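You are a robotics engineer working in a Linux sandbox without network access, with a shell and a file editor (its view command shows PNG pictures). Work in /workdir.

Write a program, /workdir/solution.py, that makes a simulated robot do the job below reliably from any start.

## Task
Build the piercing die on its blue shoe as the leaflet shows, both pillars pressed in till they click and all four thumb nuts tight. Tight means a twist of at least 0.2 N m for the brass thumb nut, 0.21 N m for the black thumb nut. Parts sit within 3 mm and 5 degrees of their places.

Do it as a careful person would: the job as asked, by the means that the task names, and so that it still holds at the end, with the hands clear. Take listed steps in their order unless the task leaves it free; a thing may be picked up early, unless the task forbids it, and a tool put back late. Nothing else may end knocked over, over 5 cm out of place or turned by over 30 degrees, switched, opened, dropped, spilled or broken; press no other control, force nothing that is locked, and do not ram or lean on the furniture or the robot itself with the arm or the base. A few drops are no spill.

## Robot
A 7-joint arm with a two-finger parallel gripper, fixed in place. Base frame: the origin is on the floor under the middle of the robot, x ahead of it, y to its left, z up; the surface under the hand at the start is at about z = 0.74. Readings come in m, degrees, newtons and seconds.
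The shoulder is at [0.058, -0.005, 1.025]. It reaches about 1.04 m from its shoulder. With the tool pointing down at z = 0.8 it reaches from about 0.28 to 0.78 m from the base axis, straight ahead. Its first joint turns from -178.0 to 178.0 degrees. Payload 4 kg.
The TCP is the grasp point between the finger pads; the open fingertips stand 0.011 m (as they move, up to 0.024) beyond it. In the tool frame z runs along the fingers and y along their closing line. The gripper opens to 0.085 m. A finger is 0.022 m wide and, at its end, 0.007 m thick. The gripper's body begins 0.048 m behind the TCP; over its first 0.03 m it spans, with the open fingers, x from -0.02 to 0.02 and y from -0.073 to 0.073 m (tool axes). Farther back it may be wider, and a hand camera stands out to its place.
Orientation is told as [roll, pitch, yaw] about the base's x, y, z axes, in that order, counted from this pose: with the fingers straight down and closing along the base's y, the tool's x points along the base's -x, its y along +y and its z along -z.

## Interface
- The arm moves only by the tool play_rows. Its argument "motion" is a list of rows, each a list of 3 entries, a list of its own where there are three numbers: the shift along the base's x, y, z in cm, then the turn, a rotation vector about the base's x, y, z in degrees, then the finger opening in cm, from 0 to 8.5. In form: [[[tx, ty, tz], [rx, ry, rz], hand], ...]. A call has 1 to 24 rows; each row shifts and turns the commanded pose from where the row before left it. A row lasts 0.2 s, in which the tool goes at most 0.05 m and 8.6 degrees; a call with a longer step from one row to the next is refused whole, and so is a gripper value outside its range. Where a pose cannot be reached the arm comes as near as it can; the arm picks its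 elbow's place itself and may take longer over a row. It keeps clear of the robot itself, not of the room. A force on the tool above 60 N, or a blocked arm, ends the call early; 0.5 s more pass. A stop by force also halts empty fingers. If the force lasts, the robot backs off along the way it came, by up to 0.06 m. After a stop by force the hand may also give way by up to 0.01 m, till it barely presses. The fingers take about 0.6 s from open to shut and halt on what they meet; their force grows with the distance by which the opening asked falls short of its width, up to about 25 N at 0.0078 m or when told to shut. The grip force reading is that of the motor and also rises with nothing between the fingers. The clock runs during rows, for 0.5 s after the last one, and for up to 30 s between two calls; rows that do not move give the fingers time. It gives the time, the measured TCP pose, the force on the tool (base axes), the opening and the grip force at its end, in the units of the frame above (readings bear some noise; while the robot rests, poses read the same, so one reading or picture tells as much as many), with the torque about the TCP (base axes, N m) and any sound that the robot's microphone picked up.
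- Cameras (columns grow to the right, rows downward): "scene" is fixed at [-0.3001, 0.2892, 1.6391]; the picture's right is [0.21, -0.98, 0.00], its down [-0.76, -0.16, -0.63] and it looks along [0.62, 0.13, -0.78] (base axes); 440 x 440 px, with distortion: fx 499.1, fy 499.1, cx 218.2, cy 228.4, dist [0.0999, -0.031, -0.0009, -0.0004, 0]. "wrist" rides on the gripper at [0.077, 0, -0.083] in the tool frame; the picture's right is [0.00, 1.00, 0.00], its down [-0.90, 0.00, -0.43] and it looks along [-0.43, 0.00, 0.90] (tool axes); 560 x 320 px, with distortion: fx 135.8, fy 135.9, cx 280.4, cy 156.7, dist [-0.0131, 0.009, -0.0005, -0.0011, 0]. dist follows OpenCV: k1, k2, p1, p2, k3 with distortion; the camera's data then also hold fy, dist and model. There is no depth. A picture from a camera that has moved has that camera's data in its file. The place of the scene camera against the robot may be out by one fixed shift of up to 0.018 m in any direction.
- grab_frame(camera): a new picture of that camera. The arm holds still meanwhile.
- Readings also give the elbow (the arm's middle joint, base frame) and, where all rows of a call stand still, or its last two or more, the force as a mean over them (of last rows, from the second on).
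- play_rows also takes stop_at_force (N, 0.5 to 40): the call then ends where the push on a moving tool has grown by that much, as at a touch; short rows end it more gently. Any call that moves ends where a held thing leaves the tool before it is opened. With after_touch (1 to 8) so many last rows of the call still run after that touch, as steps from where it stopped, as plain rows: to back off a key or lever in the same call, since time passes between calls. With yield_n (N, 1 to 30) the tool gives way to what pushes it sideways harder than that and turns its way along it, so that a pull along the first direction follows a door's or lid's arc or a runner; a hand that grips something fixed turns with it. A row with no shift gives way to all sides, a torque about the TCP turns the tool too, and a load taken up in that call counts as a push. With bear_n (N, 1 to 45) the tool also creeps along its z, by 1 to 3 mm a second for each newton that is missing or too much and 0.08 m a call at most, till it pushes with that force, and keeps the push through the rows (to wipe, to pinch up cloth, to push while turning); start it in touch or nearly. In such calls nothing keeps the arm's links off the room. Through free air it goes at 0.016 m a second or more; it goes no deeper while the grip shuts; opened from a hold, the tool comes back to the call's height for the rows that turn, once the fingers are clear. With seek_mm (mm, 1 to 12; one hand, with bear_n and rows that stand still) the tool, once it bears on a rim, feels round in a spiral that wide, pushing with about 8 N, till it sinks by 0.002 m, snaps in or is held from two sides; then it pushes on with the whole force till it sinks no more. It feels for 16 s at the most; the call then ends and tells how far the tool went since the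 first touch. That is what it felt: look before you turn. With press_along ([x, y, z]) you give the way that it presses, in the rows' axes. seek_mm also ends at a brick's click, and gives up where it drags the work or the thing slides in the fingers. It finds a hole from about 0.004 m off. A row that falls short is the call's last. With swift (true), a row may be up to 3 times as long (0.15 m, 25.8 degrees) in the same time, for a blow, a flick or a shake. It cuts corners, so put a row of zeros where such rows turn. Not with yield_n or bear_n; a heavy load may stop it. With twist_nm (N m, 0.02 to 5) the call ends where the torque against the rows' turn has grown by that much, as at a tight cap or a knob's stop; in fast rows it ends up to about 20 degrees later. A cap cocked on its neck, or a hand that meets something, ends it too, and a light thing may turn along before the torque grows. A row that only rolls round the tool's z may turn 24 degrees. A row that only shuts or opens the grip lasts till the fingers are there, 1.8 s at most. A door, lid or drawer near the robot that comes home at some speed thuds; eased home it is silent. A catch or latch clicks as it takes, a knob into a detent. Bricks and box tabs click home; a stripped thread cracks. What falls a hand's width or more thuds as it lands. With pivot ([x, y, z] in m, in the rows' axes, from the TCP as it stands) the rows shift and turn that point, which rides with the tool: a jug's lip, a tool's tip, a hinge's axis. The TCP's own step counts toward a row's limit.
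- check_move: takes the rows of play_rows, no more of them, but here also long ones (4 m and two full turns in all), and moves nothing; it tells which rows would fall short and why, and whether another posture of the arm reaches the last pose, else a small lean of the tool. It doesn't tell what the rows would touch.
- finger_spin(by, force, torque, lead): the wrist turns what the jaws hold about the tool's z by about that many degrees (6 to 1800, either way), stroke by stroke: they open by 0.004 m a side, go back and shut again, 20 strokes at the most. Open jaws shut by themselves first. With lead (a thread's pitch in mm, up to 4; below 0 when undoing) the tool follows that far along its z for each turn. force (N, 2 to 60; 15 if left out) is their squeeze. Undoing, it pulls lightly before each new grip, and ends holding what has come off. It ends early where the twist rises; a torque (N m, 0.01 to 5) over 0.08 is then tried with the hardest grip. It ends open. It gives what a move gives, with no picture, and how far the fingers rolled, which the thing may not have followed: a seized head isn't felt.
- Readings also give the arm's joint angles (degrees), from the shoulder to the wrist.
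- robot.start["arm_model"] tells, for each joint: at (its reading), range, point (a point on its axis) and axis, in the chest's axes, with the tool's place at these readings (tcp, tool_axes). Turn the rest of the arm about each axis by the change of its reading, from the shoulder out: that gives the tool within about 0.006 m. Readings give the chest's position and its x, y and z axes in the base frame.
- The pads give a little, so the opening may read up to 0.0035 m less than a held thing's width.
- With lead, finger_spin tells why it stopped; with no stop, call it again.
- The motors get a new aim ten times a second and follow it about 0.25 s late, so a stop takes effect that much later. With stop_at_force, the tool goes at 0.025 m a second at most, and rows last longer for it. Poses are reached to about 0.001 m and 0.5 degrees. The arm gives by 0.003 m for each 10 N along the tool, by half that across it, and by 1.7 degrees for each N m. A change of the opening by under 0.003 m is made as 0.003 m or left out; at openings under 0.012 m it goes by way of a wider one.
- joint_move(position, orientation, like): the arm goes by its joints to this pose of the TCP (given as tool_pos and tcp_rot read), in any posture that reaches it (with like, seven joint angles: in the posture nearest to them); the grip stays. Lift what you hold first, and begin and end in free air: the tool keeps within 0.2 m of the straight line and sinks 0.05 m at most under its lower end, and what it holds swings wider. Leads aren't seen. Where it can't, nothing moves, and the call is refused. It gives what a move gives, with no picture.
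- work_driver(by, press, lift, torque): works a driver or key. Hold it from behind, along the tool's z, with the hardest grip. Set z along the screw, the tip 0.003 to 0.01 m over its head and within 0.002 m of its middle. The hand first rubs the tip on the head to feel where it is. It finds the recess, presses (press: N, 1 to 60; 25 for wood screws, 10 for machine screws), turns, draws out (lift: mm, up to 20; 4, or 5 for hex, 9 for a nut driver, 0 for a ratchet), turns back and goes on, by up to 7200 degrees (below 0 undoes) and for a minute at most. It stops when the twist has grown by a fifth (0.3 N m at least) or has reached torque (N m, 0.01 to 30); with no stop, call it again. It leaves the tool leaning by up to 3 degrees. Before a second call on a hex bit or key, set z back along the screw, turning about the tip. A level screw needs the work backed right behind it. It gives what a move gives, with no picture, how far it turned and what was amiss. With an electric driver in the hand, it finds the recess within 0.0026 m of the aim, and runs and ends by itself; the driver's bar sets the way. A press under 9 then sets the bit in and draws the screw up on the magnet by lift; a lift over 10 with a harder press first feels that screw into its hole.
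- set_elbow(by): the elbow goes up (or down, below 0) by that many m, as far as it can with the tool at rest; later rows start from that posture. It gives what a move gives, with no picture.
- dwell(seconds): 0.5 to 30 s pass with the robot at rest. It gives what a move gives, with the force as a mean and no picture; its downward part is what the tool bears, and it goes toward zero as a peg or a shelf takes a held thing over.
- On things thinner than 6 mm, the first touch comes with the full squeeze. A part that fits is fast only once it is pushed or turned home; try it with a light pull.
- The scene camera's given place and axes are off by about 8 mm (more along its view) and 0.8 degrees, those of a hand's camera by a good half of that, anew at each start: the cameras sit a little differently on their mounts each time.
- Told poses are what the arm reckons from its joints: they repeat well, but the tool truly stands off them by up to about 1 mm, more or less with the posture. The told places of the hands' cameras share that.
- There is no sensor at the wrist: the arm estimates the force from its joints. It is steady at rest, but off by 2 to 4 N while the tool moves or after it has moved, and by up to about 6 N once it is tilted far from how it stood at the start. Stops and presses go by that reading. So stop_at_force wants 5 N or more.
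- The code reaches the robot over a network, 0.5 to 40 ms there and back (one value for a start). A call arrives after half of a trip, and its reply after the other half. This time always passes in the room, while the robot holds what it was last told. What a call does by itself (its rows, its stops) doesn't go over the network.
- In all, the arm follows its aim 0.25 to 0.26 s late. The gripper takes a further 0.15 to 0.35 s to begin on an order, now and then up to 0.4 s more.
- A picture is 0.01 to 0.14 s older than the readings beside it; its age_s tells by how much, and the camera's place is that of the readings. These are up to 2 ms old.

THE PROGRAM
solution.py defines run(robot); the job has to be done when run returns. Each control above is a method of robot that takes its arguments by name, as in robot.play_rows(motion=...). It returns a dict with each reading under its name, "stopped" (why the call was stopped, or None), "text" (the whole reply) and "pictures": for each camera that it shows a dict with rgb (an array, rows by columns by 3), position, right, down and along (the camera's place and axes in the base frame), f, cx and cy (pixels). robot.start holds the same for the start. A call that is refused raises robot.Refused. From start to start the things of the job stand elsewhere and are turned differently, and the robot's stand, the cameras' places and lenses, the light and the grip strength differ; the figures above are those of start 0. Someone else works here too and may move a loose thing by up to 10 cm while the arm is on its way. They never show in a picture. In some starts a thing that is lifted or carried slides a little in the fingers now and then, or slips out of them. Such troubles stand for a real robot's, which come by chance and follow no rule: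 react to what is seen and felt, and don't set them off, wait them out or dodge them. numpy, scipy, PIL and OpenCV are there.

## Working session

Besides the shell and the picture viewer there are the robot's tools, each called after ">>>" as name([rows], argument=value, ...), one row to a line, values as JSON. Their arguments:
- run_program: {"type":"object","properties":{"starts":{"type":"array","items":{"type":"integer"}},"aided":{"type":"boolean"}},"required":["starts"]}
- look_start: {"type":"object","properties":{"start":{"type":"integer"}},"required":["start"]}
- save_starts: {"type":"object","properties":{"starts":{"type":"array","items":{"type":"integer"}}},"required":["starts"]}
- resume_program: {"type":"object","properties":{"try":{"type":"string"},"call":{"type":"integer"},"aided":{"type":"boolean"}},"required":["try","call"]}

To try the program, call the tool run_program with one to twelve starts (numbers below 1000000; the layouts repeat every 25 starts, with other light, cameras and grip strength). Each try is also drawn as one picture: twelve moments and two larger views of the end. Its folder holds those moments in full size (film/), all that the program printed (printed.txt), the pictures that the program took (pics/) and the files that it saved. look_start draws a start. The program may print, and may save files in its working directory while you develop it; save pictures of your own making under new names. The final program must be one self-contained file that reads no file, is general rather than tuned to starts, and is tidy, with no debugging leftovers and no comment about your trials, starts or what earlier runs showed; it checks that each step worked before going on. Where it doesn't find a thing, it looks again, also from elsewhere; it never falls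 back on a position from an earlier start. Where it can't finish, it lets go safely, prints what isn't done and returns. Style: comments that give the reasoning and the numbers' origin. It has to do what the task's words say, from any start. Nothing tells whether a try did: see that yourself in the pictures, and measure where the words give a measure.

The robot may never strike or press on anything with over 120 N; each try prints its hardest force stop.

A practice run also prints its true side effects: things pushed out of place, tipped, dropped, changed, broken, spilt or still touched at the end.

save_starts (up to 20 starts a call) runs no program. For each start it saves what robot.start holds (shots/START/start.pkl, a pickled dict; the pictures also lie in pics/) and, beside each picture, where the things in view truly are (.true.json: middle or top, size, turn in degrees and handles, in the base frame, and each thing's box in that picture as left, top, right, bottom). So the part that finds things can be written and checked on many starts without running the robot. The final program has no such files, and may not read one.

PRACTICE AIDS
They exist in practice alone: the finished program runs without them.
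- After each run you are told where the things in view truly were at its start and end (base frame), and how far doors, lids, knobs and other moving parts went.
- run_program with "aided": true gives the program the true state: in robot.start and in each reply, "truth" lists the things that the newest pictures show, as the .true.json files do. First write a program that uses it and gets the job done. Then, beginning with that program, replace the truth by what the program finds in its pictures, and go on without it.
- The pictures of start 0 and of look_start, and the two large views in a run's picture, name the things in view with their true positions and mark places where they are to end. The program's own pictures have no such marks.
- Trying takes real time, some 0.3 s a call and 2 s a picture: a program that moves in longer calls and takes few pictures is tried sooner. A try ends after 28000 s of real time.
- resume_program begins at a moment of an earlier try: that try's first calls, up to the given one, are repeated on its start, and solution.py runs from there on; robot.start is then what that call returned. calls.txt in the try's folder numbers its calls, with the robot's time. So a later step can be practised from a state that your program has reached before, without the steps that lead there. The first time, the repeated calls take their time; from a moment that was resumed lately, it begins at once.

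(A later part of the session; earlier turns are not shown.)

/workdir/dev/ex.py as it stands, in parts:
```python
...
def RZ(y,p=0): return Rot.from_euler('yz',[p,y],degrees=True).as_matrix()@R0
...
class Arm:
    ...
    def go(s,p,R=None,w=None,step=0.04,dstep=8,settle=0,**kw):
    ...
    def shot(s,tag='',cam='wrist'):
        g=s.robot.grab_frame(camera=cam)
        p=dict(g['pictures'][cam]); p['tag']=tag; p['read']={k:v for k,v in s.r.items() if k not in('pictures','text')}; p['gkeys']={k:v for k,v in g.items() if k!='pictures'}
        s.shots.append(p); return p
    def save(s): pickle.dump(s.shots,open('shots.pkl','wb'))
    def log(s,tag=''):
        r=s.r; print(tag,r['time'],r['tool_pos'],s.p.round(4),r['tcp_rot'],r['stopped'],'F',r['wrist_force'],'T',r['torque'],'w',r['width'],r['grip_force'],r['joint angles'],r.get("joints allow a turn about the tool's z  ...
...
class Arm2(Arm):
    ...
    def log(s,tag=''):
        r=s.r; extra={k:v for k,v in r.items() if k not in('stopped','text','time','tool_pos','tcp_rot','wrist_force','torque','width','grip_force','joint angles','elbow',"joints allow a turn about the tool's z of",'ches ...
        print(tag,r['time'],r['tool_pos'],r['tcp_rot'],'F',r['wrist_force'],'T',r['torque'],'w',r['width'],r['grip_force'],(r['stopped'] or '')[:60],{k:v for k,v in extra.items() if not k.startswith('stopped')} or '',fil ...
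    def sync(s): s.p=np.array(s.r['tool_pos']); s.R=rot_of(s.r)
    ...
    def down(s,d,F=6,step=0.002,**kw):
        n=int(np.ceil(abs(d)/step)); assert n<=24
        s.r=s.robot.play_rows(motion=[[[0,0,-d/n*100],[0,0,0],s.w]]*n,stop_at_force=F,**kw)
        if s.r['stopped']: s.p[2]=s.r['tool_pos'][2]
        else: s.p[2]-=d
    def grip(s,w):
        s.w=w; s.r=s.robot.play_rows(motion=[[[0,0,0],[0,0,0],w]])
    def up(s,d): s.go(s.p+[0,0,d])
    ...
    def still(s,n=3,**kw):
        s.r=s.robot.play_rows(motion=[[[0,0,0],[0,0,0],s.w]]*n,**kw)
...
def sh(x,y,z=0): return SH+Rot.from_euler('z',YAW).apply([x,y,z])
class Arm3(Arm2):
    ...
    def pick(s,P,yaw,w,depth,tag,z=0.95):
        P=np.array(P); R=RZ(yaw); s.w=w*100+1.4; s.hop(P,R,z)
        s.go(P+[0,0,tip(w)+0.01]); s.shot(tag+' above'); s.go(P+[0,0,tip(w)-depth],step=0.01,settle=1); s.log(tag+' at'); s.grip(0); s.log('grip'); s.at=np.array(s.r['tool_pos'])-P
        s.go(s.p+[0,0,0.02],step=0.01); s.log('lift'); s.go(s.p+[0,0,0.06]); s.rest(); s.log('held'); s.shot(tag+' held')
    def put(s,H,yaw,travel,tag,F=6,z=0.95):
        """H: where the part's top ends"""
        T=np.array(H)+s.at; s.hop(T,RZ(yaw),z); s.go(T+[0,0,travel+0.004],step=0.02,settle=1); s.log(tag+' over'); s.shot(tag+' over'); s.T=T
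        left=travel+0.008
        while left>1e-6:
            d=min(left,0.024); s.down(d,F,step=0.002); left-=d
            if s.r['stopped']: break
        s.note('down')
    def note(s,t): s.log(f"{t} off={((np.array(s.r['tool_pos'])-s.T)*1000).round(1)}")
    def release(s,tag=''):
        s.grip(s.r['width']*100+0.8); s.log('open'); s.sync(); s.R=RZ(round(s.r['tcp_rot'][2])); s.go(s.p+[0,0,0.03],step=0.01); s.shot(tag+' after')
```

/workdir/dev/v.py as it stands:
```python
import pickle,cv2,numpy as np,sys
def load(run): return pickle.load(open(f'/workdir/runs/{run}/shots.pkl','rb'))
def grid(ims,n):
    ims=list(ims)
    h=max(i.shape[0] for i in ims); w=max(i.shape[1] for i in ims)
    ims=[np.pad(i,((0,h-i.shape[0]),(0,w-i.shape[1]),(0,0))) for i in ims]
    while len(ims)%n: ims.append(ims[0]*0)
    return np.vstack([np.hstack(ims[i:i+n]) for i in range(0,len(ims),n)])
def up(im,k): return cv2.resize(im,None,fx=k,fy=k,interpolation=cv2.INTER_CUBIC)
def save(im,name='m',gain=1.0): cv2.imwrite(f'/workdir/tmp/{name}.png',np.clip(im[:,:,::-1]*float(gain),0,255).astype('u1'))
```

```bash
cd /workdir; cat $(ls -d runs/* | tail -1)/log.txt | cut -c1-220
```

```text
open 70.7 [0.5463, 0.0694, 0.8068] [0.3, 0.1, -90.2] F [0.9, -1.8, 2.0] T [0.23, 0.0, 0.22] w 0.0216 0.0  {'mean force': [0.87, -1.73, 2.15]}
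block at 81.2 [0.4209, 0.3084, 0.7764] [0.3, 0.0, 96.0] F [0.4, -1.3, 2.3] T [0.04, -0.03, 0.24] w 0.0584 0.1  
grip 83.1 [0.4205, 0.3086, 0.7765] [0.2, 0.1, 96.0] F [0.0, -2.0, 2.9] T [0.15, 0.01, 0.07] w 0.0439 41.8  {'mean force': [0.15, -1.46, 2.62]}
lift 84.3 [0.4207, 0.3089, 0.7976] [0.6, 0.1, 96.0] F [1.5, -0.8, -5.1] T [0.16, 0.13, 0.03] w 0.0439 41.7  
held 86.2 [0.4211, 0.3091, 0.8564] [0.5, 0.0, 96.0] F [0.8, -1.0, -5.6] T [0.28, -0.01, 0.08] w 0.0439 42.0  {'mean force': [0.81, -1.06, -5.58]}
block over 92.5 [0.5153, 0.091, 0.8421] [0.5, 0.2, 89.8] F [1.8, -0.3, -3.0] T [0.14, 0.19, 0.07] w 0.0439 41.9  
down off=[0.5 0.8 0.2] 98.5 [0.515, 0.0917, 0.7987] [0.5, 0.2, 89.7] F [2.0, -0.5, -4.4] T [0.16, 0.22, 0.16] w 0.0439 41.6 stopped in row 12: the force on the tool changed by as much  
open 99.6 [0.5152, 0.0917, 0.7989] [0.5, 0.2, 89.8] F [2.0, -0.4, 0.7] T [0.05, 0.35, 0.15] w 0.0516 0.1  {'mean force': [1.75, -0.34, -0.42]}
button at 106.4 [0.4672, -0.1056, 0.7843] [0.5, 0.2, 89.8] F [1.4, -0.1, 1.5] T [0.07, 0.13, 0.01] w 0.0289 0.2  
grip 107.5 [0.4672, -0.1056, 0.7842] [0.5, 0.2, 89.8] F [1.3, -0.1, 1.4] T [0.06, 0.12, 0.02] w 0.016 41.7  {'mean force': [1.34, -0.14, 1.41]}
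lift 108.7 [0.4673, -0.105, 0.8041] [0.5, 0.2, 89.8] F [0.3, -0.2, -0.1] T [0.07, 0.04, 0.02] w 0.016 42.0  
held 110.7 [0.4671, -0.1055, 0.8639] [0.5, 0.2, 89.8] F [1.7, -0.9, 0.1] T [0.16, 0.28, -0.03] w 0.016 41.4  {'mean force': [1.69, -0.86, 0.11]}
button over 115.3 [0.5137, 0.0436, 0.8264] [0.5, 0.2, 89.8] F [1.3, -1.2, 0.8] T [0.14, -0.02, 0.02] w 0.016 42.2  
down off=[ 0.3  0.4 -0.1] 117.5 [0.5145, 0.0436, 0.8146] [0.4, 0.2, 89.8] F [2.0, -0.3, 2.4] T [0.18, 0.29, 0.15] w 0.016 41.6 stopped in row 8: the force on the tool changed by as much a 
open 118.6 [0.5145, 0.0436, 0.8146] [0.4, 0.2, 89.8] F [1.9, -0.2, 1.8] T [0.19, 0.3, 0.15] w 0.0237 0.2  {'mean force': [1.98, -0.22, 2.01]}
button at 125.1 [0.623, 0.1338, 0.7843] [0.4, 0.3, 89.8] F [2.0, -2.7, 0.5] T [0.34, 0.21, 0.24] w 0.0289 0.0  
grip 126.5 [0.623, 0.1338, 0.7843] [0.4, 0.3, 89.8] F [2.0, -2.7, 0.6] T [0.34, 0.21, 0.24] w 0.0 33.7  {'mean force': [2.01, -2.66, 0.53]}
lift 127.6 [0.6225, 0.1343, 0.8041] [0.4, 0.3, 89.8] F [1.6, -1.5, -0.9] T [0.19, 0.09, -0.01] w 0.0 33.4  
held 130.2 [0.6227, 0.134, 0.8639] [0.4, 0.3, 89.7] F [1.4, -1.1, 1.3] T [0.19, 0.04, 0.21] w 0.0 33.5  {'mean force': [1.33, -1.06, 1.31]}
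button over 135.6 [0.5142, 0.0685, 0.8259] [0.5, 0.3, 89.8] F [2.2, 0.0, 1.9] T [-0.01, 0.28, 0.18] w 0.0 33.4  
down off=[ 0.4 -0.3 -0.8] 137.8 [0.5144, 0.0685, 0.814] [0.4, 0.2, 89.8] F [1.6, 0.1, 3.3] T [0.01, 0.25, 0.25] w 0.0 34.1 stopped in row 8: the force on the tool changed by as much a 
open 139.7 [0.5142, 0.0686, 0.8144] [0.3, 0.2, 89.7] F [3.4, -0.8, 4.1] T [-0.09, 0.13, 0.12] w 0.0081 0.6  {'mean force': [2.26, 0.03, 3.13]}
button at 147.1 [0.4942, -0.3031, 0.7836] [0.5, 0.2, 89.8] F [2.0, -2.4, 2.6] T [0.27, 0.08, 0.23] w 0.0289 0.0  
grip 148.2 [0.4942, -0.3031, 0.7837] [0.5, 0.2, 89.8] F [2.1, -2.3, 2.9] T [0.26, 0.06, 0.2] w 0.0156 41.8  {'mean force': [2.03, -2.32, 2.74]}
lift 149.3 [0.4943, -0.3024, 0.8037] [0.4, 0.2, 89.8] F [2.8, -2.0, -1.4] T [0.32, 0.28, 0.0] w 0.0156 41.8  
held 151.3 [0.4947, -0.3022, 0.864] [0.4, 0.2, 89.8] F [1.3, -1.2, 0.3] T [0.14, 0.09, 0.08] w 0.0156 41.3  {'mean force': [1.31, -1.23, 0.42]}
button over 158.5 [0.5126, 0.0959, 0.8259] [0.4, 0.3, 89.8] F [2.3, -1.6, 0.6] T [0.22, 0.14, 0.12] w 0.0156 41.8  
down off=[-0.4  1.6  7.1] 159.9 [0.5128, 0.0965, 0.8213] [0.5, 0.2, 89.8] F [3.0, -2.3, 1.4] T [0.39, 0.41, 0.22] w 0.0156 41.9 stopped in row 4: the force on the tool changed by as much a 
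seek off=[0.6 0.4 0.2] 163.6 [0.5138, 0.0953, 0.8144] [0.0, 0.1, 89.7] F [2.3, -1.7, 1.4] T [0.19, 0.22, 0.14] w 0.0156 42.1 stopped in row 3: it sank and bears again, or is held from t {'mean force': [1.86, -2.77, 7.59]
time: 163.6
tool_pos: [0.5138, 0.0953, 0.8144]
tcp_rot: [0.0, 0.1, 89.7]
wrist_force: [2.3, -1.7, 1.4]
mean force: [1.86, -2.77, 7.59]
torque: [0.19, 0.22, 0.14]
width: 0.0156
grip_force: 42.1
joint angles: [43.2, 45.8, 50.5, 102.5, -43.4, 53.4, -63.8]
elbow: [0.288, 0.203, 1.315]
joints allow a turn about the tool's z of: [130.0, -330.0]
the tool went since the first touch: [0.0008, -0.0012, -0.007]
chest position: [0.0, 0.0001, 1.025]
chest axes: [[1.0, 0.0, 0.0], [0.0, 1.0, 0.0], [0.0, 0.0, 1.0]]
stopped in row 3: it sank and bears again, or is held from two sides; the commanded pose is now the measured one
open 165.1 [0.5138, 0.0953, 0.8144] [0.0, 0.1, 89.7] F [1.8, -1.7, 0.6] T [0.19, 0.22, 0.13] w 0.0237 0.0  {'mean force': [1.91, -1.7, 0.71]}
```

```bash
cd /workdir; tail -1 runs/008_start10/calls.txt; cd dev; python3 -c "
from v import *
S=load('008_start10'); print([s['tag'] for s in S])
save(grid([up(S[i]['rgb'][70:240,190:370],2.5) for i in (1,2,3,4,5,6,7,8)],4),'m',1.5)
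"; cd ..; cat > solution.py <<'E'
import sys; sys.path.insert(0,'/workdir/dev')
from ex import *
def run(robot):
    a=Arm3(robot)
    for P,x in (([0.6143,0.0534,0.768],0),):
        a.pick(P,90,0.015,0.008,'button')
        a.put(sh(x,0,0.016+0.0085),90,0.008,'button')
        if a.r['tool_pos'][2]-a.T[2]>0.002:
            a.still(bear_n=10,seek_mm=3); a.note('seek')
        a.release('button')
    th=-0.131; P=np.array([0.34172,0.44758,0.7645]); off=0.0
    a.pick(P+off*np.array([np.cos(th),np.sin(th),0]),np.degrees(th)+180,0.036,0.0065,'strip')
    a.put(sh(-off,0,0.029),90,0.024,'strip')
    if a.r['tool_pos'][2]-a.T[2]>0.002:
        a.still(bear_n=12,seek_mm=3); a.note('seek')
    a.release('strip')
    a.pick([0.5884,-0.1043,0.766],180,0.025,0.008,'nut')
    a.put(sh(0.05,0,0.029+0.014),180,0.012,'nut'); a.shot('on')
    for i in range(4):
        a.r=robot.finger_spin(by=720,force=15,torque=0.25,lead=1.0); a.note('spin'); print(a.r['text'],file=a.f); a.shot('spun')
        if a.r['stopped']: break
    a.save()
E
```

```text
151 166.4 s grab_frame
['pin after', 'block above', 'block held', 'block over', 'block after', 'button above', 'button held', 'button over', 'button after', 'button above', 'button held', 'button over', 'button after', 'button above', 'button held', 'button over', 'button after']
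```

View /workdir/tmp/m.png

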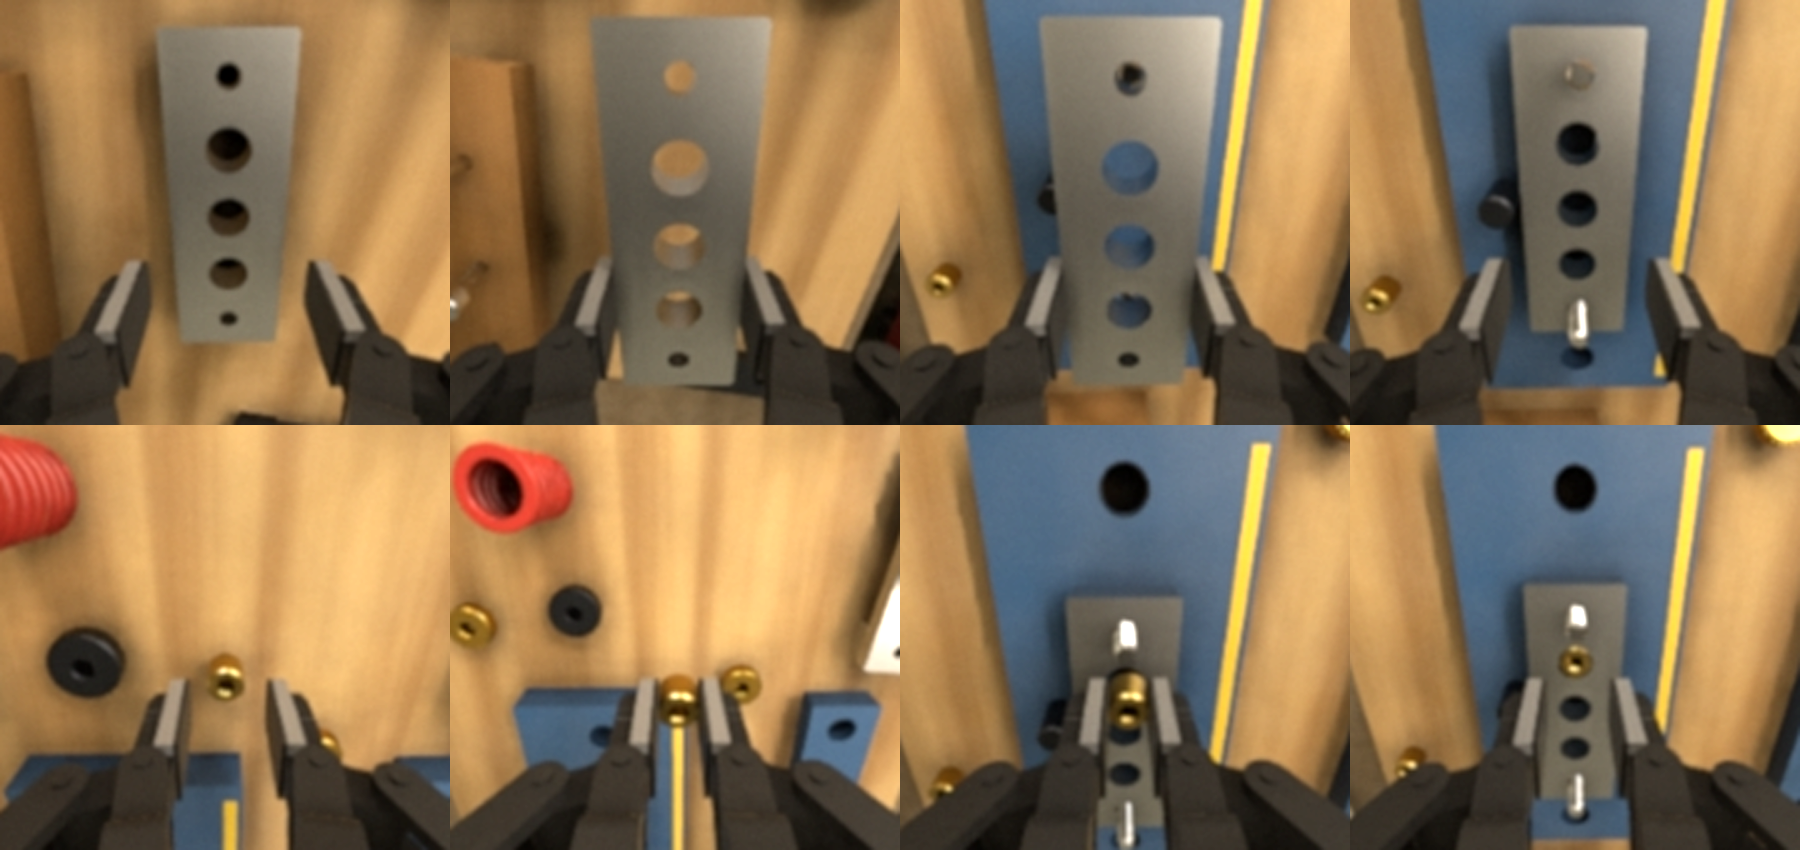

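>>> resume_program(try="runs/008_start10", call=151)

```text
start 10: the program ran to its end; ended at 415 s after 60 calls; force stops 0; side effects: none; picture: runs/009_start10/film.png
truly, at the start (base frame, m): die spring middle [0.369, -0.242, 0.779], turned 110.0 degrees; die spring middle [0.537, -0.179, 0.779], turned 116.0 degrees; die block middle [0.423, 0.288, 0.76], turned 96.0 degrees; stripper plate middle [0.342, 0.448, 0.758], turned -7.0 degrees; punch holder middle [0.355, 0.07, 0.775], turned -90.0 degrees; shank plate middle [0.329, -0.14, 0.779], turned 85.0 degrees; stop pin middle [0.595, 0.27, 0.785], turned -90.0 degrees; die button middle [0.468, -0.105, 0.76], turned 103.0 degrees; piercing punch middle [0.525, 0.41, 0.785], turned -90.0 degrees; die button middle [0.624, 0.135, 0.76], turned 28.0 degrees; piercing punch middle [0.525, 0.35, 0.785], turned -90.0 degrees; die button middle [0.496, -0.302, 0.76], turned -45.0 degrees; piercing punch middle [0.525, 0.29, 0.785], turned -90.0 degrees; guide pillar middle [0.595, 0.405, 0.825], turned -90.0 degrees; guide pillar middle [0.595, 0.335, 0.825], turned -90.0 degrees; brass thumb nut middle [0.589, -0.104, 0.759], turned -153.0 degrees
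truly, at the end (base frame, m): die spring middle [0.369, -0.242, 0.779], turned 110.0 degrees; die spring middle [0.537, -0.179, 0.779], turned 116.0 degrees; die block middle [0.515, 0.07, 0.782], turned 90.0 degrees; stripper plate middle [0.515, 0.07, 0.796], turned -90.0 degrees; punch holder middle [0.355, 0.07, 0.775], turned -90.0 degrees; shank plate middle [0.329, -0.14, 0.779], turned 85.0 degrees; stop pin middle [0.547, 0.07, 0.777], turned -90.0 degrees; piercing punch middle [0.525, 0.41, 0.785], turned -90.0 degrees; piercing punch middle [0.525, 0.35, 0.785], turned -90.0 degrees; piercing punch middle [0.525, 0.29, 0.785], turned -90.0 degrees; guide pillar middle [0.595, 0.405, 0.825], turned -90.0 degrees; guide pillar middle [0.595, 0.335, 0.825], turned -90.0 degrees; brass thumb nut middle [0.515, 0.02, 0.81], turned -145.0 degrees; brass thumb nut middle [0.425, -0.061, 0.759], turned -41.0 degrees; black thumb nut middle [0.271, -0.14, 0.752], turned -90.0 degrees; black thumb nut middle [0.526, -0.113, 0.759], turned 127.0 degrees
```

```bash
cd /workdir; d=$(ls -d runs/* | tail -1); cat $d/log.txt | grep -v -E "^(chest|elbow|joint|time|tool_pos|tcp_rot|wrist_f|grip_f|width|lift|torque)" | cut -c1-260; tail -1 $d/calls.txt
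```

```text
button at 171.2 [0.6147, 0.0537, 0.7845] [-0.1, -0.1, 90.2] F [0.7, -1.4, 2.3] T [0.29, -0.17, 0.11] w 0.0296 0.1  
grip 172.3 [0.6146, 0.0537, 0.7843] [0.0, -0.1, 90.2] F [0.6, -1.4, 2.3] T [0.27, -0.15, 0.11] w 0.0156 42.0  {'mean force': [0.63, -1.42, 2.37]}
held 175.4 [0.6143, 0.0533, 0.8654] [-0.1, -0.1, 90.2] F [2.1, -0.8, 0.9] T [0.15, 0.18, 0.04] w 0.0156 41.7  {'mean force': [2.17, -0.83, 0.91]}
button over 179.9 [0.5149, 0.0699, 0.8269] [-0.1, -0.1, 90.2] F [2.5, -1.4, 1.5] T [0.12, 0.21, 0.19] w 0.0156 42.2  
down off=[ 0.  -0.2  6.5] 181.5 [0.5146, 0.0695, 0.8213] [-0.1, -0.1, 90.2] F [1.8, -1.6, 0.5] T [0.23, 0.17, 0.25] w 0.0156 42.6 stopped in row 5: the force on the tool changed by as much a 
seek off=[-1.4 -0.9 -0.1] 191.1 [0.5132, 0.0688, 0.8147] [-0.8, -0.6, 91.2] F [2.1, 0.0, 0.0] T [0.14, 0.14, 0.13] w 0.0156 41.7 stopped in row 3: it sank and bears again, or is held from t {'mean force': [0.9, -1.7, 7.87], 'the tool went since the first touch
open 192.2 [0.5132, 0.0688, 0.8147] [-0.8, -0.5, 91.2] F [1.8, -0.7, 0.0] T [0.14, 0.16, 0.13] w 0.0237 0.0  {'mean force': [1.88, -0.49, 0.04]}
strip at 201.3 [0.341, 0.4469, 0.7813] [-0.6, -0.4, 172.9] F [1.5, -2.3, 0.9] T [0.36, 0.07, 0.2] w 0.0504 0.1  
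grip 202.5 [0.341, 0.447, 0.7813] [-0.7, -0.5, 172.9] F [0.8, -2.5, 1.2] T [0.42, -0.13, 0.14] w 0.036 40.9  {'mean force': [1.33, -2.24, 1.06]}
held 205.5 [0.3414, 0.4466, 0.8611] [-0.6, -0.4, 172.9] F [2.1, -1.2, -2.2] T [0.07, 0.28, 0.11] w 0.036 41.6  {'mean force': [2.07, -1.17, -2.19]}
strip over 211.3 [0.5123, 0.0683, 0.848] [-0.8, -0.3, 90.4] F [1.8, -2.9, -1.5] T [0.42, 0.12, 0.2] w 0.036 41.4  
down off=[-0.7 -0.5 20.3] 213.1 [0.5128, 0.0684, 0.8401] [-0.7, -0.4, 90.4] F [0.5, -1.9, -0.3] T [0.27, 0.08, 0.23] w 0.036 41.6 stopped in row 7: the force on the tool changed by as much a 
seek off=[ 0.5  2.1 -0.7] 218.6 [0.514, 0.071, 0.8191] [-0.5, -0.3, 90.3] F [1.0, -0.5, 0.2] T [0.09, 0.13, 0.11] w 0.036 41.5 stopped in row 3: it sank and bears again, or is held from t {'mean force': [0.68, -1.87, 5.1], 'the tool went since the first touch'
open 219.7 [0.5142, 0.0711, 0.8192] [-0.5, -0.3, 90.4] F [1.2, 0.0, 2.4] T [0.01, 0.15, 0.1] w 0.0436 0.1  {'mean force': [1.08, -0.04, 1.91]}
nut at 229.1 [0.5894, -0.1046, 0.7819] [-0.2, -0.2, -179.8] F [0.6, -1.9, 1.2] T [0.15, -0.14, 0.17] w 0.0387 0.1  
grip 230.2 [0.5895, -0.1046, 0.7821] [-0.2, -0.2, -179.8] F [0.6, -1.8, 1.2] T [0.15, -0.17, 0.2] w 0.0256 42.1  {'mean force': [0.57, -1.83, 1.17]}
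held 234.1 [0.5888, -0.1046, 0.8614] [-0.2, -0.2, -179.8] F [1.2, -0.7, -0.9] T [0.09, 0.02, 0.05] w 0.0256 41.8  {'mean force': [1.17, -0.72, -0.86]}
nut over 238.4 [0.5156, 0.0188, 0.8486] [-0.2, -0.2, -179.8] F [1.7, 0.2, -0.7] T [-0.05, 0.18, 0.12] w 0.0256 41.4  
down off=[0.5 0.5 7.6] 240.3 [0.5157, 0.0196, 0.8407] [-0.2, -0.2, -179.8] F [2.8, -0.6, 1.5] T [0.08, 0.3, 0.2] w 0.0256 41.3 stopped in row 7: the force on the tool changed by as much a 
spin off=[-1.1  0.3  6.3] 289.6 [0.5141, 0.0194, 0.8394] [0.8, -0.2, 0.2] F [1.4, 0.0, 1.4] T [0.01, 0.1, 0.19] w 0.0387 0.1  {'mean force': [1.38, -0.1, 1.36], 'fingers rolled': 720.0, 'strokes': 5}
mean force: [1.38, -0.1, 1.36]
fingers rolled: 720.0
strokes: 5
spin off=[-0.4  0.7  4.7] 348.0 [0.5148, 0.0198, 0.8378] [-0.1, -0.4, 0.2] F [1.4, 0.2, 2.0] T [-0.1, 0.05, 0.2] w 0.0376 0.0  {'mean force': [1.22, 0.24, 1.92], 'fingers rolled': 720.0, 'strokes': 5}
mean force: [1.22, 0.24, 1.92]
fingers rolled: 720.0
strokes: 5
spin off=[-1.1  0.3  2.9] 414.6 [0.5141, 0.0194, 0.836] [-1.0, -0.4, 60.4] F [1.2, -2.0, 0.7] T [0.32, 0.07, 0.28] w 0.0376 0.1 the twist at the wrist rose to the torque asked for {'mean force': [1.07, -2.02, 0.64], 'fingers rolled': 682.0, 'strokes': 6}
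mean force: [1.07, -2.02, 0.64]
fingers rolled: 682.0
strokes: 6
stopped: the twist at the wrist rose to the torque asked for
211 414.6 s grab_frame
```

```bash
cd /workdir
cat > solution.py <<'E'
import sys; sys.path.insert(0,'/workdir/dev')
from ex import *
def run(robot):
    a=Arm3(robot); a.T=a.p.copy()
    a.grip(0); a.log('grip')
    for i in range(8):
        a.go(a.p,Rot.from_euler('z',-2,degrees=True).as_matrix()@a.R,settle=2); a.log('tw')
    a.grip(3.8); a.log('open')
    for tq in (0.25,0.35,0.5,0.8,1.5):
        a.r=robot.finger_spin(by=180,force=15,torque=tq,lead=1.0); a.note(f'spin{tq}')
    a.save()
E
```

```text
(no output)
```

>>> resume_program(try="runs/009_start10", call=211)

```text
start 10: the program ran to its end; ended at 525 s after 15 calls; force stops 0; side effects: none; picture: runs/010_start10/film.png
truly, at the start (base frame, m): die spring middle [0.369, -0.242, 0.779], turned 110.0 degrees; die spring middle [0.537, -0.179, 0.779], turned 116.0 degrees; die block middle [0.423, 0.288, 0.76], turned 96.0 degrees; stripper plate middle [0.342, 0.448, 0.758], turned -7.0 degrees; punch holder middle [0.355, 0.07, 0.775], turned -90.0 degrees; shank plate middle [0.329, -0.14, 0.779], turned 85.0 degrees; stop pin middle [0.595, 0.27, 0.785], turned -90.0 degrees; die button middle [0.468, -0.105, 0.76], turned 103.0 degrees; piercing punch middle [0.525, 0.41, 0.785], turned -90.0 degrees; die button middle [0.624, 0.135, 0.76], turned 28.0 degrees; piercing punch middle [0.525, 0.35, 0.785], turned -90.0 degrees; die button middle [0.496, -0.302, 0.76], turned -45.0 degrees; piercing punch middle [0.525, 0.29, 0.785], turned -90.0 degrees; guide pillar middle [0.595, 0.405, 0.825], turned -90.0 degrees; guide pillar middle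 [0.595, 0.335, 0.825], turned -90.0 degrees; brass thumb nut middle [0.589, -0.104, 0.759], turned -153.0 degrees
truly, at the end (base frame, m): die spring middle [0.369, -0.242, 0.779], turned 110.0 degrees; die spring middle [0.537, -0.179, 0.779], turned 116.0 degrees; die block middle [0.515, 0.07, 0.782], turned 90.0 degrees; stripper plate middle [0.515, 0.07, 0.796], turned -90.0 degrees; punch holder middle [0.355, 0.07, 0.775], turned -90.0 degrees; shank plate middle [0.329, -0.14, 0.779], turned 85.0 degrees; stop pin middle [0.547, 0.07, 0.777], turned -90.0 degrees; piercing punch middle [0.525, 0.41, 0.785], turned -90.0 degrees; piercing punch middle [0.525, 0.35, 0.785], turned -90.0 degrees; piercing punch middle [0.525, 0.29, 0.785], turned -90.0 degrees; guide pillar middle [0.595, 0.405, 0.825], turned -90.0 degrees; guide pillar middle [0.595, 0.335, 0.825], turned -90.0 degrees; brass thumb nut middle [0.515, 0.02, 0.81], turned -157.0 degrees; brass thumb nut middle [0.425, -0.061, 0.759], turned -41.0 degrees; black thumb nut middle [0.271, -0.14, 0.752], turned -90.0 degrees; black thumb nut middle [0.526, -0.113, 0.759], turned 127.0 degrees
```

```bash
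cd /workdir; d=$(ls -d runs/* | tail -1); cat $d/log.txt | sed "s/'mean force': \[[^]]*\]//" | cut -c1-260; tail -1 $d/calls.txt
```

```text
grip 415.7 [0.514, 0.0194, 0.8359] [-1.0, -0.4, 60.4] F [1.7, -2.1, 0.5] T [0.45, 0.25, 0.3] w 0.0256 42.0  {}
tw 416.8 [0.5141, 0.0195, 0.836] [-0.9, -0.3, 59.0] F [1.7, -2.5, 0.3] T [0.25, 0.02, 0.47] w 0.0256 41.8  {}
tw 417.9 [0.5142, 0.0196, 0.8359] [-0.8, -0.4, 56.9] F [0.8, -2.5, 2.0] T [0.49, 0.07, 0.44] w 0.026 41.4  {}
tw 419.1 [0.514, 0.0196, 0.8359] [-1.1, -0.4, 55.0] F [0.8, -2.1, 0.8] T [0.09, 0.04, 0.36] w 0.026 41.8  {}
tw 420.2 [0.5141, 0.0196, 0.836] [-1.0, -0.4, 53.2] F [2.4, -2.4, 0.1] T [0.33, 0.38, 0.38] w 0.026 42.2  {}
tw 421.3 [0.5141, 0.0197, 0.836] [-0.9, -0.4, 50.9] F [0.6, -1.2, 2.1] T [0.24, 0.07, 0.54] w 0.026 41.9  {}
tw 422.5 [0.514, 0.0196, 0.8359] [-0.9, -0.4, 49.0] F [1.5, -2.0, 0.6] T [0.39, 0.28, 0.37] w 0.026 42.1  {}
tw 423.6 [0.5141, 0.0197, 0.8359] [-0.9, -0.4, 46.8] F [0.2, -1.3, 2.2] T [0.29, 0.11, 0.48] w 0.026 41.8  {}
tw 424.7 [0.5142, 0.0197, 0.8359] [-0.8, -0.4, 45.0] F [0.6, -1.5, 2.3] T [0.3, 0.24, 0.24] w 0.0256 41.9  {}
open 425.8 [0.5141, 0.0196, 0.8359] [-1.1, -0.5, 44.5] F [0.6, -2.2, 0.8] T [0.26, 0.09, 0.03] w 0.0384 0.1  {}
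spin0.25 off=[0.  0.2 0.3] 437.5 [0.514, 0.0196, 0.8362] [-0.8, -0.6, 38.0] F [2.0, -1.7, -0.1] T [0.25, 0.22, 0.19] w 0.0387 0.1 the twist at the wrist rose to the torque asked for {, 'fingers rolled': 2.0, 'strokes': 2}
spin0.35 off=[0.1 0.3 0.2] 449.5 [0.5141, 0.0197, 0.8361] [-0.6, -0.6, 27.8] F [1.8, -0.4, -0.2] T [0.02, 0.25, 0.15] w 0.0376 0.1 the twist at the wrist rose to the torque asked for {, 'fingers rolled': 1.0, 'strokes': 2}
spin0.5 off=[0.3 0.6 1.1] 477.8 [0.5143, 0.02, 0.837] [0.0, -0.9, -34.3] F [0.8, -1.5, 1.8] T [0.23, 0.08, 0.11] w 0.0376 0.1  {, 'fingers rolled': 180.0, 'strokes': 3}
spin0.8 off=[0.1 0.5 1.6] 507.4 [0.5141, 0.0199, 0.8375] [0.0, 1.1, 146.3] F [0.9, -1.5, 0.1] T [0.18, 0.05, 0.2] w 0.0387 0.1  {, 'fingers rolled': 180.0, 'strokes': 3}
spin1.5 off=[0.8 0.8 5.1] 525.4 [0.5148, 0.0202, 0.841] [-0.3, 0.5, 137.7] F [1.2, -0.1, 0.9] T [0.09, 0.16, 0.13] w 0.0 33.9 the grip shut on nothing {, 'fingers rolled': 41.0, 'strokes': 1}
226 525.4 s finger_spin
```

```bash
cd /workdir
cat >> dev/ex.py <<'E'
def seek(a,tol=0.002,**kw):
    if a.r['tool_pos'][2]-a.T[2]>tol:
        a.still(**dict(dict(bear_n=12,seek_mm=3),**kw)); a.note('seek')
E
cat > solution.py <<'E'
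import sys; sys.path.insert(0,'/workdir/dev')
from ex import *
def run(robot):
    a=Arm3(robot); a.R=RZ(60.4); a.up(0.03)
    a.pick([0.4243,-0.0615,0.766],180,0.025,0.009,'nut')
    a.put(sh(-0.05,0,0.029+0.014),180,0.012,'nut'); a.shot('on')
    for i in range(2):
        a.r=robot.finger_spin(by=1800,force=15,torque=0.28,lead=1.25); a.note('spin'); a.shot('spun')
        if a.r['stopped']: break
    a.sync(); a.up(0.03)
    for P,x in (([0.5943,0.3344,0.887],0.1),([0.5943,0.4044,0.887],-0.1)):
        a.pick(P,180,0.018,0.045,'pillar',z=1.0)
        a.put(sh(x,0,0.105),180,0.022,'pillar',z=1.0)
        seek(a,0.012,bear_n=8)
        for F in (12,20,30):
            a.down(0.012,F,step=0.001); a.note(f'press{F}')
        a.release('pillar')
    for P,x in (([0.5359,-0.1796,0.807],0.1),([0.3682,-0.2426,0.807],-0.1)):
        a.pick(P,180,0.031,0.02,'spring',z=1.0)
        a.put(sh(x,0,0.06),180,0.105,'spring',z=1.0)
        seek(a,0.012,bear_n=8)
        a.release('spring')
    a.save()
E
```

```text
(no output)
```

>>> resume_program(try="runs/009_start10", call=211)

```text
start 10: the program ran to its end; ended at 683 s after 110 calls; force stops 0; side effects: none; picture: runs/011_start10/film.png
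truly, at the start (base frame, m): die spring middle [0.369, -0.242, 0.779], turned 110.0 degrees; die spring middle [0.537, -0.179, 0.779], turned 116.0 degrees; die block middle [0.423, 0.288, 0.76], turned 96.0 degrees; stripper plate middle [0.342, 0.448, 0.758], turned -7.0 degrees; punch holder middle [0.355, 0.07, 0.775], turned -90.0 degrees; shank plate middle [0.329, -0.14, 0.779], turned 85.0 degrees; stop pin middle [0.595, 0.27, 0.785], turned -90.0 degrees; die button middle [0.468, -0.105, 0.76], turned 103.0 degrees; piercing punch middle [0.525, 0.41, 0.785], turned -90.0 degrees; die button middle [0.624, 0.135, 0.76], turned 28.0 degrees; piercing punch middle [0.525, 0.35, 0.785], turned -90.0 degrees; die button middle [0.496, -0.302, 0.76], turned -45.0 degrees; piercing punch middle [0.525, 0.29, 0.785], turned -90.0 degrees; guide pillar middle [0.595, 0.405, 0.825], turned -90.0 degrees; guide pillar middle [0.595, 0.335, 0.825], turned -90.0 degrees; brass thumb nut middle [0.589, -0.104, 0.759], turned -153.0 degrees
truly, at the end (base frame, m): die spring middle [0.369, -0.242, 0.779], turned 110.0 degrees; die spring middle [0.537, -0.179, 0.779], turned 116.0 degrees; die block middle [0.515, 0.07, 0.782], turned 90.0 degrees; stripper plate middle [0.515, 0.071, 0.796], turned -90.0 degrees; punch holder middle [0.355, 0.07, 0.775], turned -90.0 degrees; shank plate middle [0.329, -0.14, 0.779], turned 85.0 degrees; stop pin middle [0.547, 0.07, 0.777], turned -96.0 degrees; guide pillar middle [0.595, 0.405, 0.825], turned -90.0 degrees; brass thumb nut middle [0.515, 0.02, 0.81], turned -144.0 degrees; brass thumb nut middle [0.515, 0.12, 0.812], turned 134.0 degrees; black thumb nut middle [0.271, -0.14, 0.752], turned -90.0 degrees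; black thumb nut middle [0.526, -0.113, 0.759], turned 127.0 degrees; folded work t-shirt middle [0.449, -0.509, 0.769], turned -89.0 degrees
```

```bash
cd /workdir; d=$(ls -d runs/* | tail -1); cat $d/log.txt | grep -v ^lift | sed "s/'mean force': \[[^]]*\]//; s/the force on the tool changed by as much//" | cut -c1-260; tail -1 $d/calls.txt
```

```text
nut at 422.4 [0.4239, -0.0614, 0.7809] [-1.1, -0.4, -179.9] F [2.5, -2.1, 1.7] T [0.35, 0.08, 0.19] w 0.0376 0.1  
grip 423.5 [0.424, -0.0614, 0.7809] [-1.0, -0.4, -179.9] F [2.6, -2.1, 1.7] T [0.34, 0.08, 0.17] w 0.0252 41.9  {}
held 426.5 [0.4237, -0.0617, 0.861] [-1.0, -0.4, -179.9] F [1.5, -2.5, -0.9] T [0.35, 0.24, 0.1] w 0.0252 41.9  {}
nut over 431.3 [0.5136, 0.1199, 0.8475] [-1.0, -0.4, -179.9] F [1.3, -2.4, 1.5] T [0.37, 0.14, 0.23] w 0.0252 41.9  
down off=[ 0.4 -0.   8.1] 432.9 [0.5145, 0.1195, 0.84] [-0.8, -0.3, -179.9] F [0.8, -1.6, 1.1] T [0.28, -0.06, 0.08] w 0.0248 42.1 stopped in row 5:  a 
spin off=[0.6 0.1 6.2] 496.9 [0.5147, 0.1196, 0.8381] [0.6, 0.2, -10.2] F [0.6, -0.5, 0.2] T [-0.11, 0.05, 0.09] w 0.038 0.1  {, 'fingers rolled': 910.0, 'strokes': 6}
spin off=[1.  0.3 5. ] 556.0 [0.5151, 0.1198, 0.8369] [-0.1, 0.0, -10.2] F [1.0, -2.1, 1.1] T [0.23, 0.17, 0.27] w 0.0376 0.1  {, 'fingers rolled': 720.0, 'strokes': 5}
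pillar at 563.1 [0.5244, 0.1473, 0.865] [0.2, 0.0, -32.9] F [0.6, -1.4, 2.6] T [0.3, 0.12, 0.15] w 0.032 0.1  
grip 564.4 [0.5244, 0.1473, 0.8651] [0.2, 0.0, -32.9] F [0.5, -1.4, 2.7] T [0.29, 0.11, 0.15] w 0.0 33.5  {}
held 567.5 [0.524, 0.1477, 0.9455] [0.2, 0.0, -32.9] F [3.3, -2.6, -0.2] T [0.36, 0.32, 0.3] w 0.0 33.4  {}
pillar over 574.6 [0.3751, -0.4039, 0.8824] [0.2, 0.0, -32.9] F [1.8, -2.8, 1.8] T [0.5, 0.22, 0.14] w 0.0 33.8  
down off=[ -69.3 -187.    -4.9] 579.4 [0.3748, -0.4047, 0.8522] [0.2, 0.0, -32.8] F [1.7, -2.3, 2.2] T [0.19, 0.19, 0.21] w 0.0 33.5  
press12 off=[ -69.7 -186.7  -16.6] 582.3 [0.3744, -0.4044, 0.8405] [0.2, 0.0, -32.9] F [0.6, -1.8, 4.0] T [0.13, -0.06, 0.24] w 0.0 33.6  
press20 off=[ -69.5 -186.8  -28.5] 585.2 [0.3746, -0.4045, 0.8286] [0.2, 0.0, -32.8] F [0.8, -0.5, 3.2] T [-0.01, 0.01, 0.12] w 0.0 33.4  
press30 off=[ -69.3 -186.8  -41.3] 588.1 [0.3748, -0.4045, 0.8158] [0.2, 0.0, -32.8] F [1.4, -1.6, 2.1] T [0.09, 0.07, 0.17] w 0.0 33.6  
open 589.3 [0.3747, -0.4045, 0.8158] [0.2, 0.0, -32.8] F [1.4, -1.6, 2.1] T [0.1, 0.06, 0.17] w 0.0081 0.0  {}
pillar at 597.2 [0.4477, -0.1331, 0.8664] [0.5, -0.1, -81.9] F [1.1, -1.4, 0.2] T [0.12, 0.06, 0.13] w 0.032 0.0  
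grip 598.5 [0.4477, -0.1331, 0.8664] [0.5, -0.1, -81.9] F [1.1, -1.4, 0.2] T [0.12, 0.06, 0.13] w 0.0 33.4  {}
held 601.6 [0.4472, -0.1332, 0.9464] [0.5, -0.1, -82.0] F [0.6, 0.7, 0.6] T [-0.12, -0.04, 0.15] w 0.0 33.4  {}
pillar over 607.9 [0.3091, -0.6032, 0.8833] [0.4, -0.1, -81.9] F [0.9, -1.9, 2.0] T [0.21, 0.01, 0.23] w 0.0 33.6  
down off=[ -58.6 -235.4   -4.8] 612.0 [0.3093, -0.6035, 0.8536] [0.4, -0.1, -81.9] F [0.9, -2.1, 2.9] T [0.26, 0.14, 0.32] w 0.0 33.4  
press12 off=[ -58.9 -235.5  -17. ] 614.9 [0.309, -0.6036, 0.8414] [0.3, -0.1, -81.9] F [0.6, -1.8, 2.7] T [0.32, -0.08, 0.08] w 0.0 33.9  
press20 off=[ -59.4 -235.8  -28.8] 617.8 [0.3085, -0.6039, 0.8296] [0.4, -0.1, -81.9] F [1.2, -1.0, 2.6] T [0.25, -0.01, 0.18] w 0.0 34.0  
press30 off=[ -59.2 -235.5  -41.2] 620.7 [0.3087, -0.6036, 0.8172] [0.4, -0.1, -81.9] F [1.0, -2.2, 1.2] T [0.44, 0.02, 0.31] w 0.0 34.0  
open 621.8 [0.3086, -0.6036, 0.8174] [0.4, -0.1, -81.9] F [1.0, -2.1, 1.1] T [0.43, 0.02, 0.31] w 0.0081 0.1  {}
spring at 628.5 [0.3147, -0.5904, 0.8098] [0.4, -0.4, -84.4] F [0.1, -0.7, 1.7] T [0.11, 0.02, 0.12] w 0.0449 0.0  
grip 629.9 [0.3146, -0.5904, 0.8103] [0.4, -0.4, -84.4] F [0.1, -0.9, 1.7] T [0.14, -0.08, 0.12] w 0.0 32.4  {}
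held 632.9 [0.3146, -0.5904, 0.8901] [0.4, -0.4, -84.5] F [1.3, -0.8, 1.3] T [-0.03, 0.22, 0.25] w 0.0 32.6  {}
spring over 636.4 [0.3064, -0.5996, 0.9463] [0.4, -0.4, -84.4] F [0.2, -1.6, -0.1] T [0.09, -0.12, 0.2] w 0.0 32.7  
down off=[  13.5 -158.1   -4.9] 650.4 [0.3062, -0.5995, 0.8324] [0.3, -0.3, -84.4] F [-1.0, -1.8, 2.1] T [0.35, -0.29, 0.17] w 0.0 32.4  
open 651.5 [0.3061, -0.5996, 0.8326] [0.3, -0.3, -84.4] F [-1.0, -1.8, 2.1] T [0.35, -0.29, 0.17] w 0.0081 0.0  {}
spring at 658.1 [0.3081, -0.5783, 0.8102] [0.5, -0.8, -89.4] F [1.2, -1.4, 1.8] T [0.17, 0.14, 0.25] w 0.0449 0.1  
grip 659.8 [0.308, -0.5784, 0.8103] [0.5, -0.8, -89.5] F [1.2, -1.4, 1.8] T [0.17, 0.15, 0.25] w 0.0 21.5  {}
held 662.8 [0.3076, -0.5781, 0.8905] [0.5, -0.9, -89.5] F [0.6, -1.2, 1.8] T [0.02, 0.01, 0.19] w 0.0 21.2  {}
spring over 666.6 [0.3496, -0.5389, 0.9454] [0.7, -0.9, -89.2] F [-0.2, -1.6, 1.4] T [0.22, 0.02, 0.26] w 0.0 21.8  
down off=[-104.5 -372.6   -5. ] 680.6 [0.3498, -0.539, 0.8323] [0.6, -0.9, -89.2] F [0.8, -2.0, 1.3] T [0.2, -0.03, 0.15] w 0.0 21.4  
open 681.7 [0.3498, -0.539, 0.8323] [0.6, -0.9, -89.2] F [0.8, -1.9, 1.3] T [0.19, -0.03, 0.14] w 0.0081 0.2  {}
321 683.0 s grab_frame
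```

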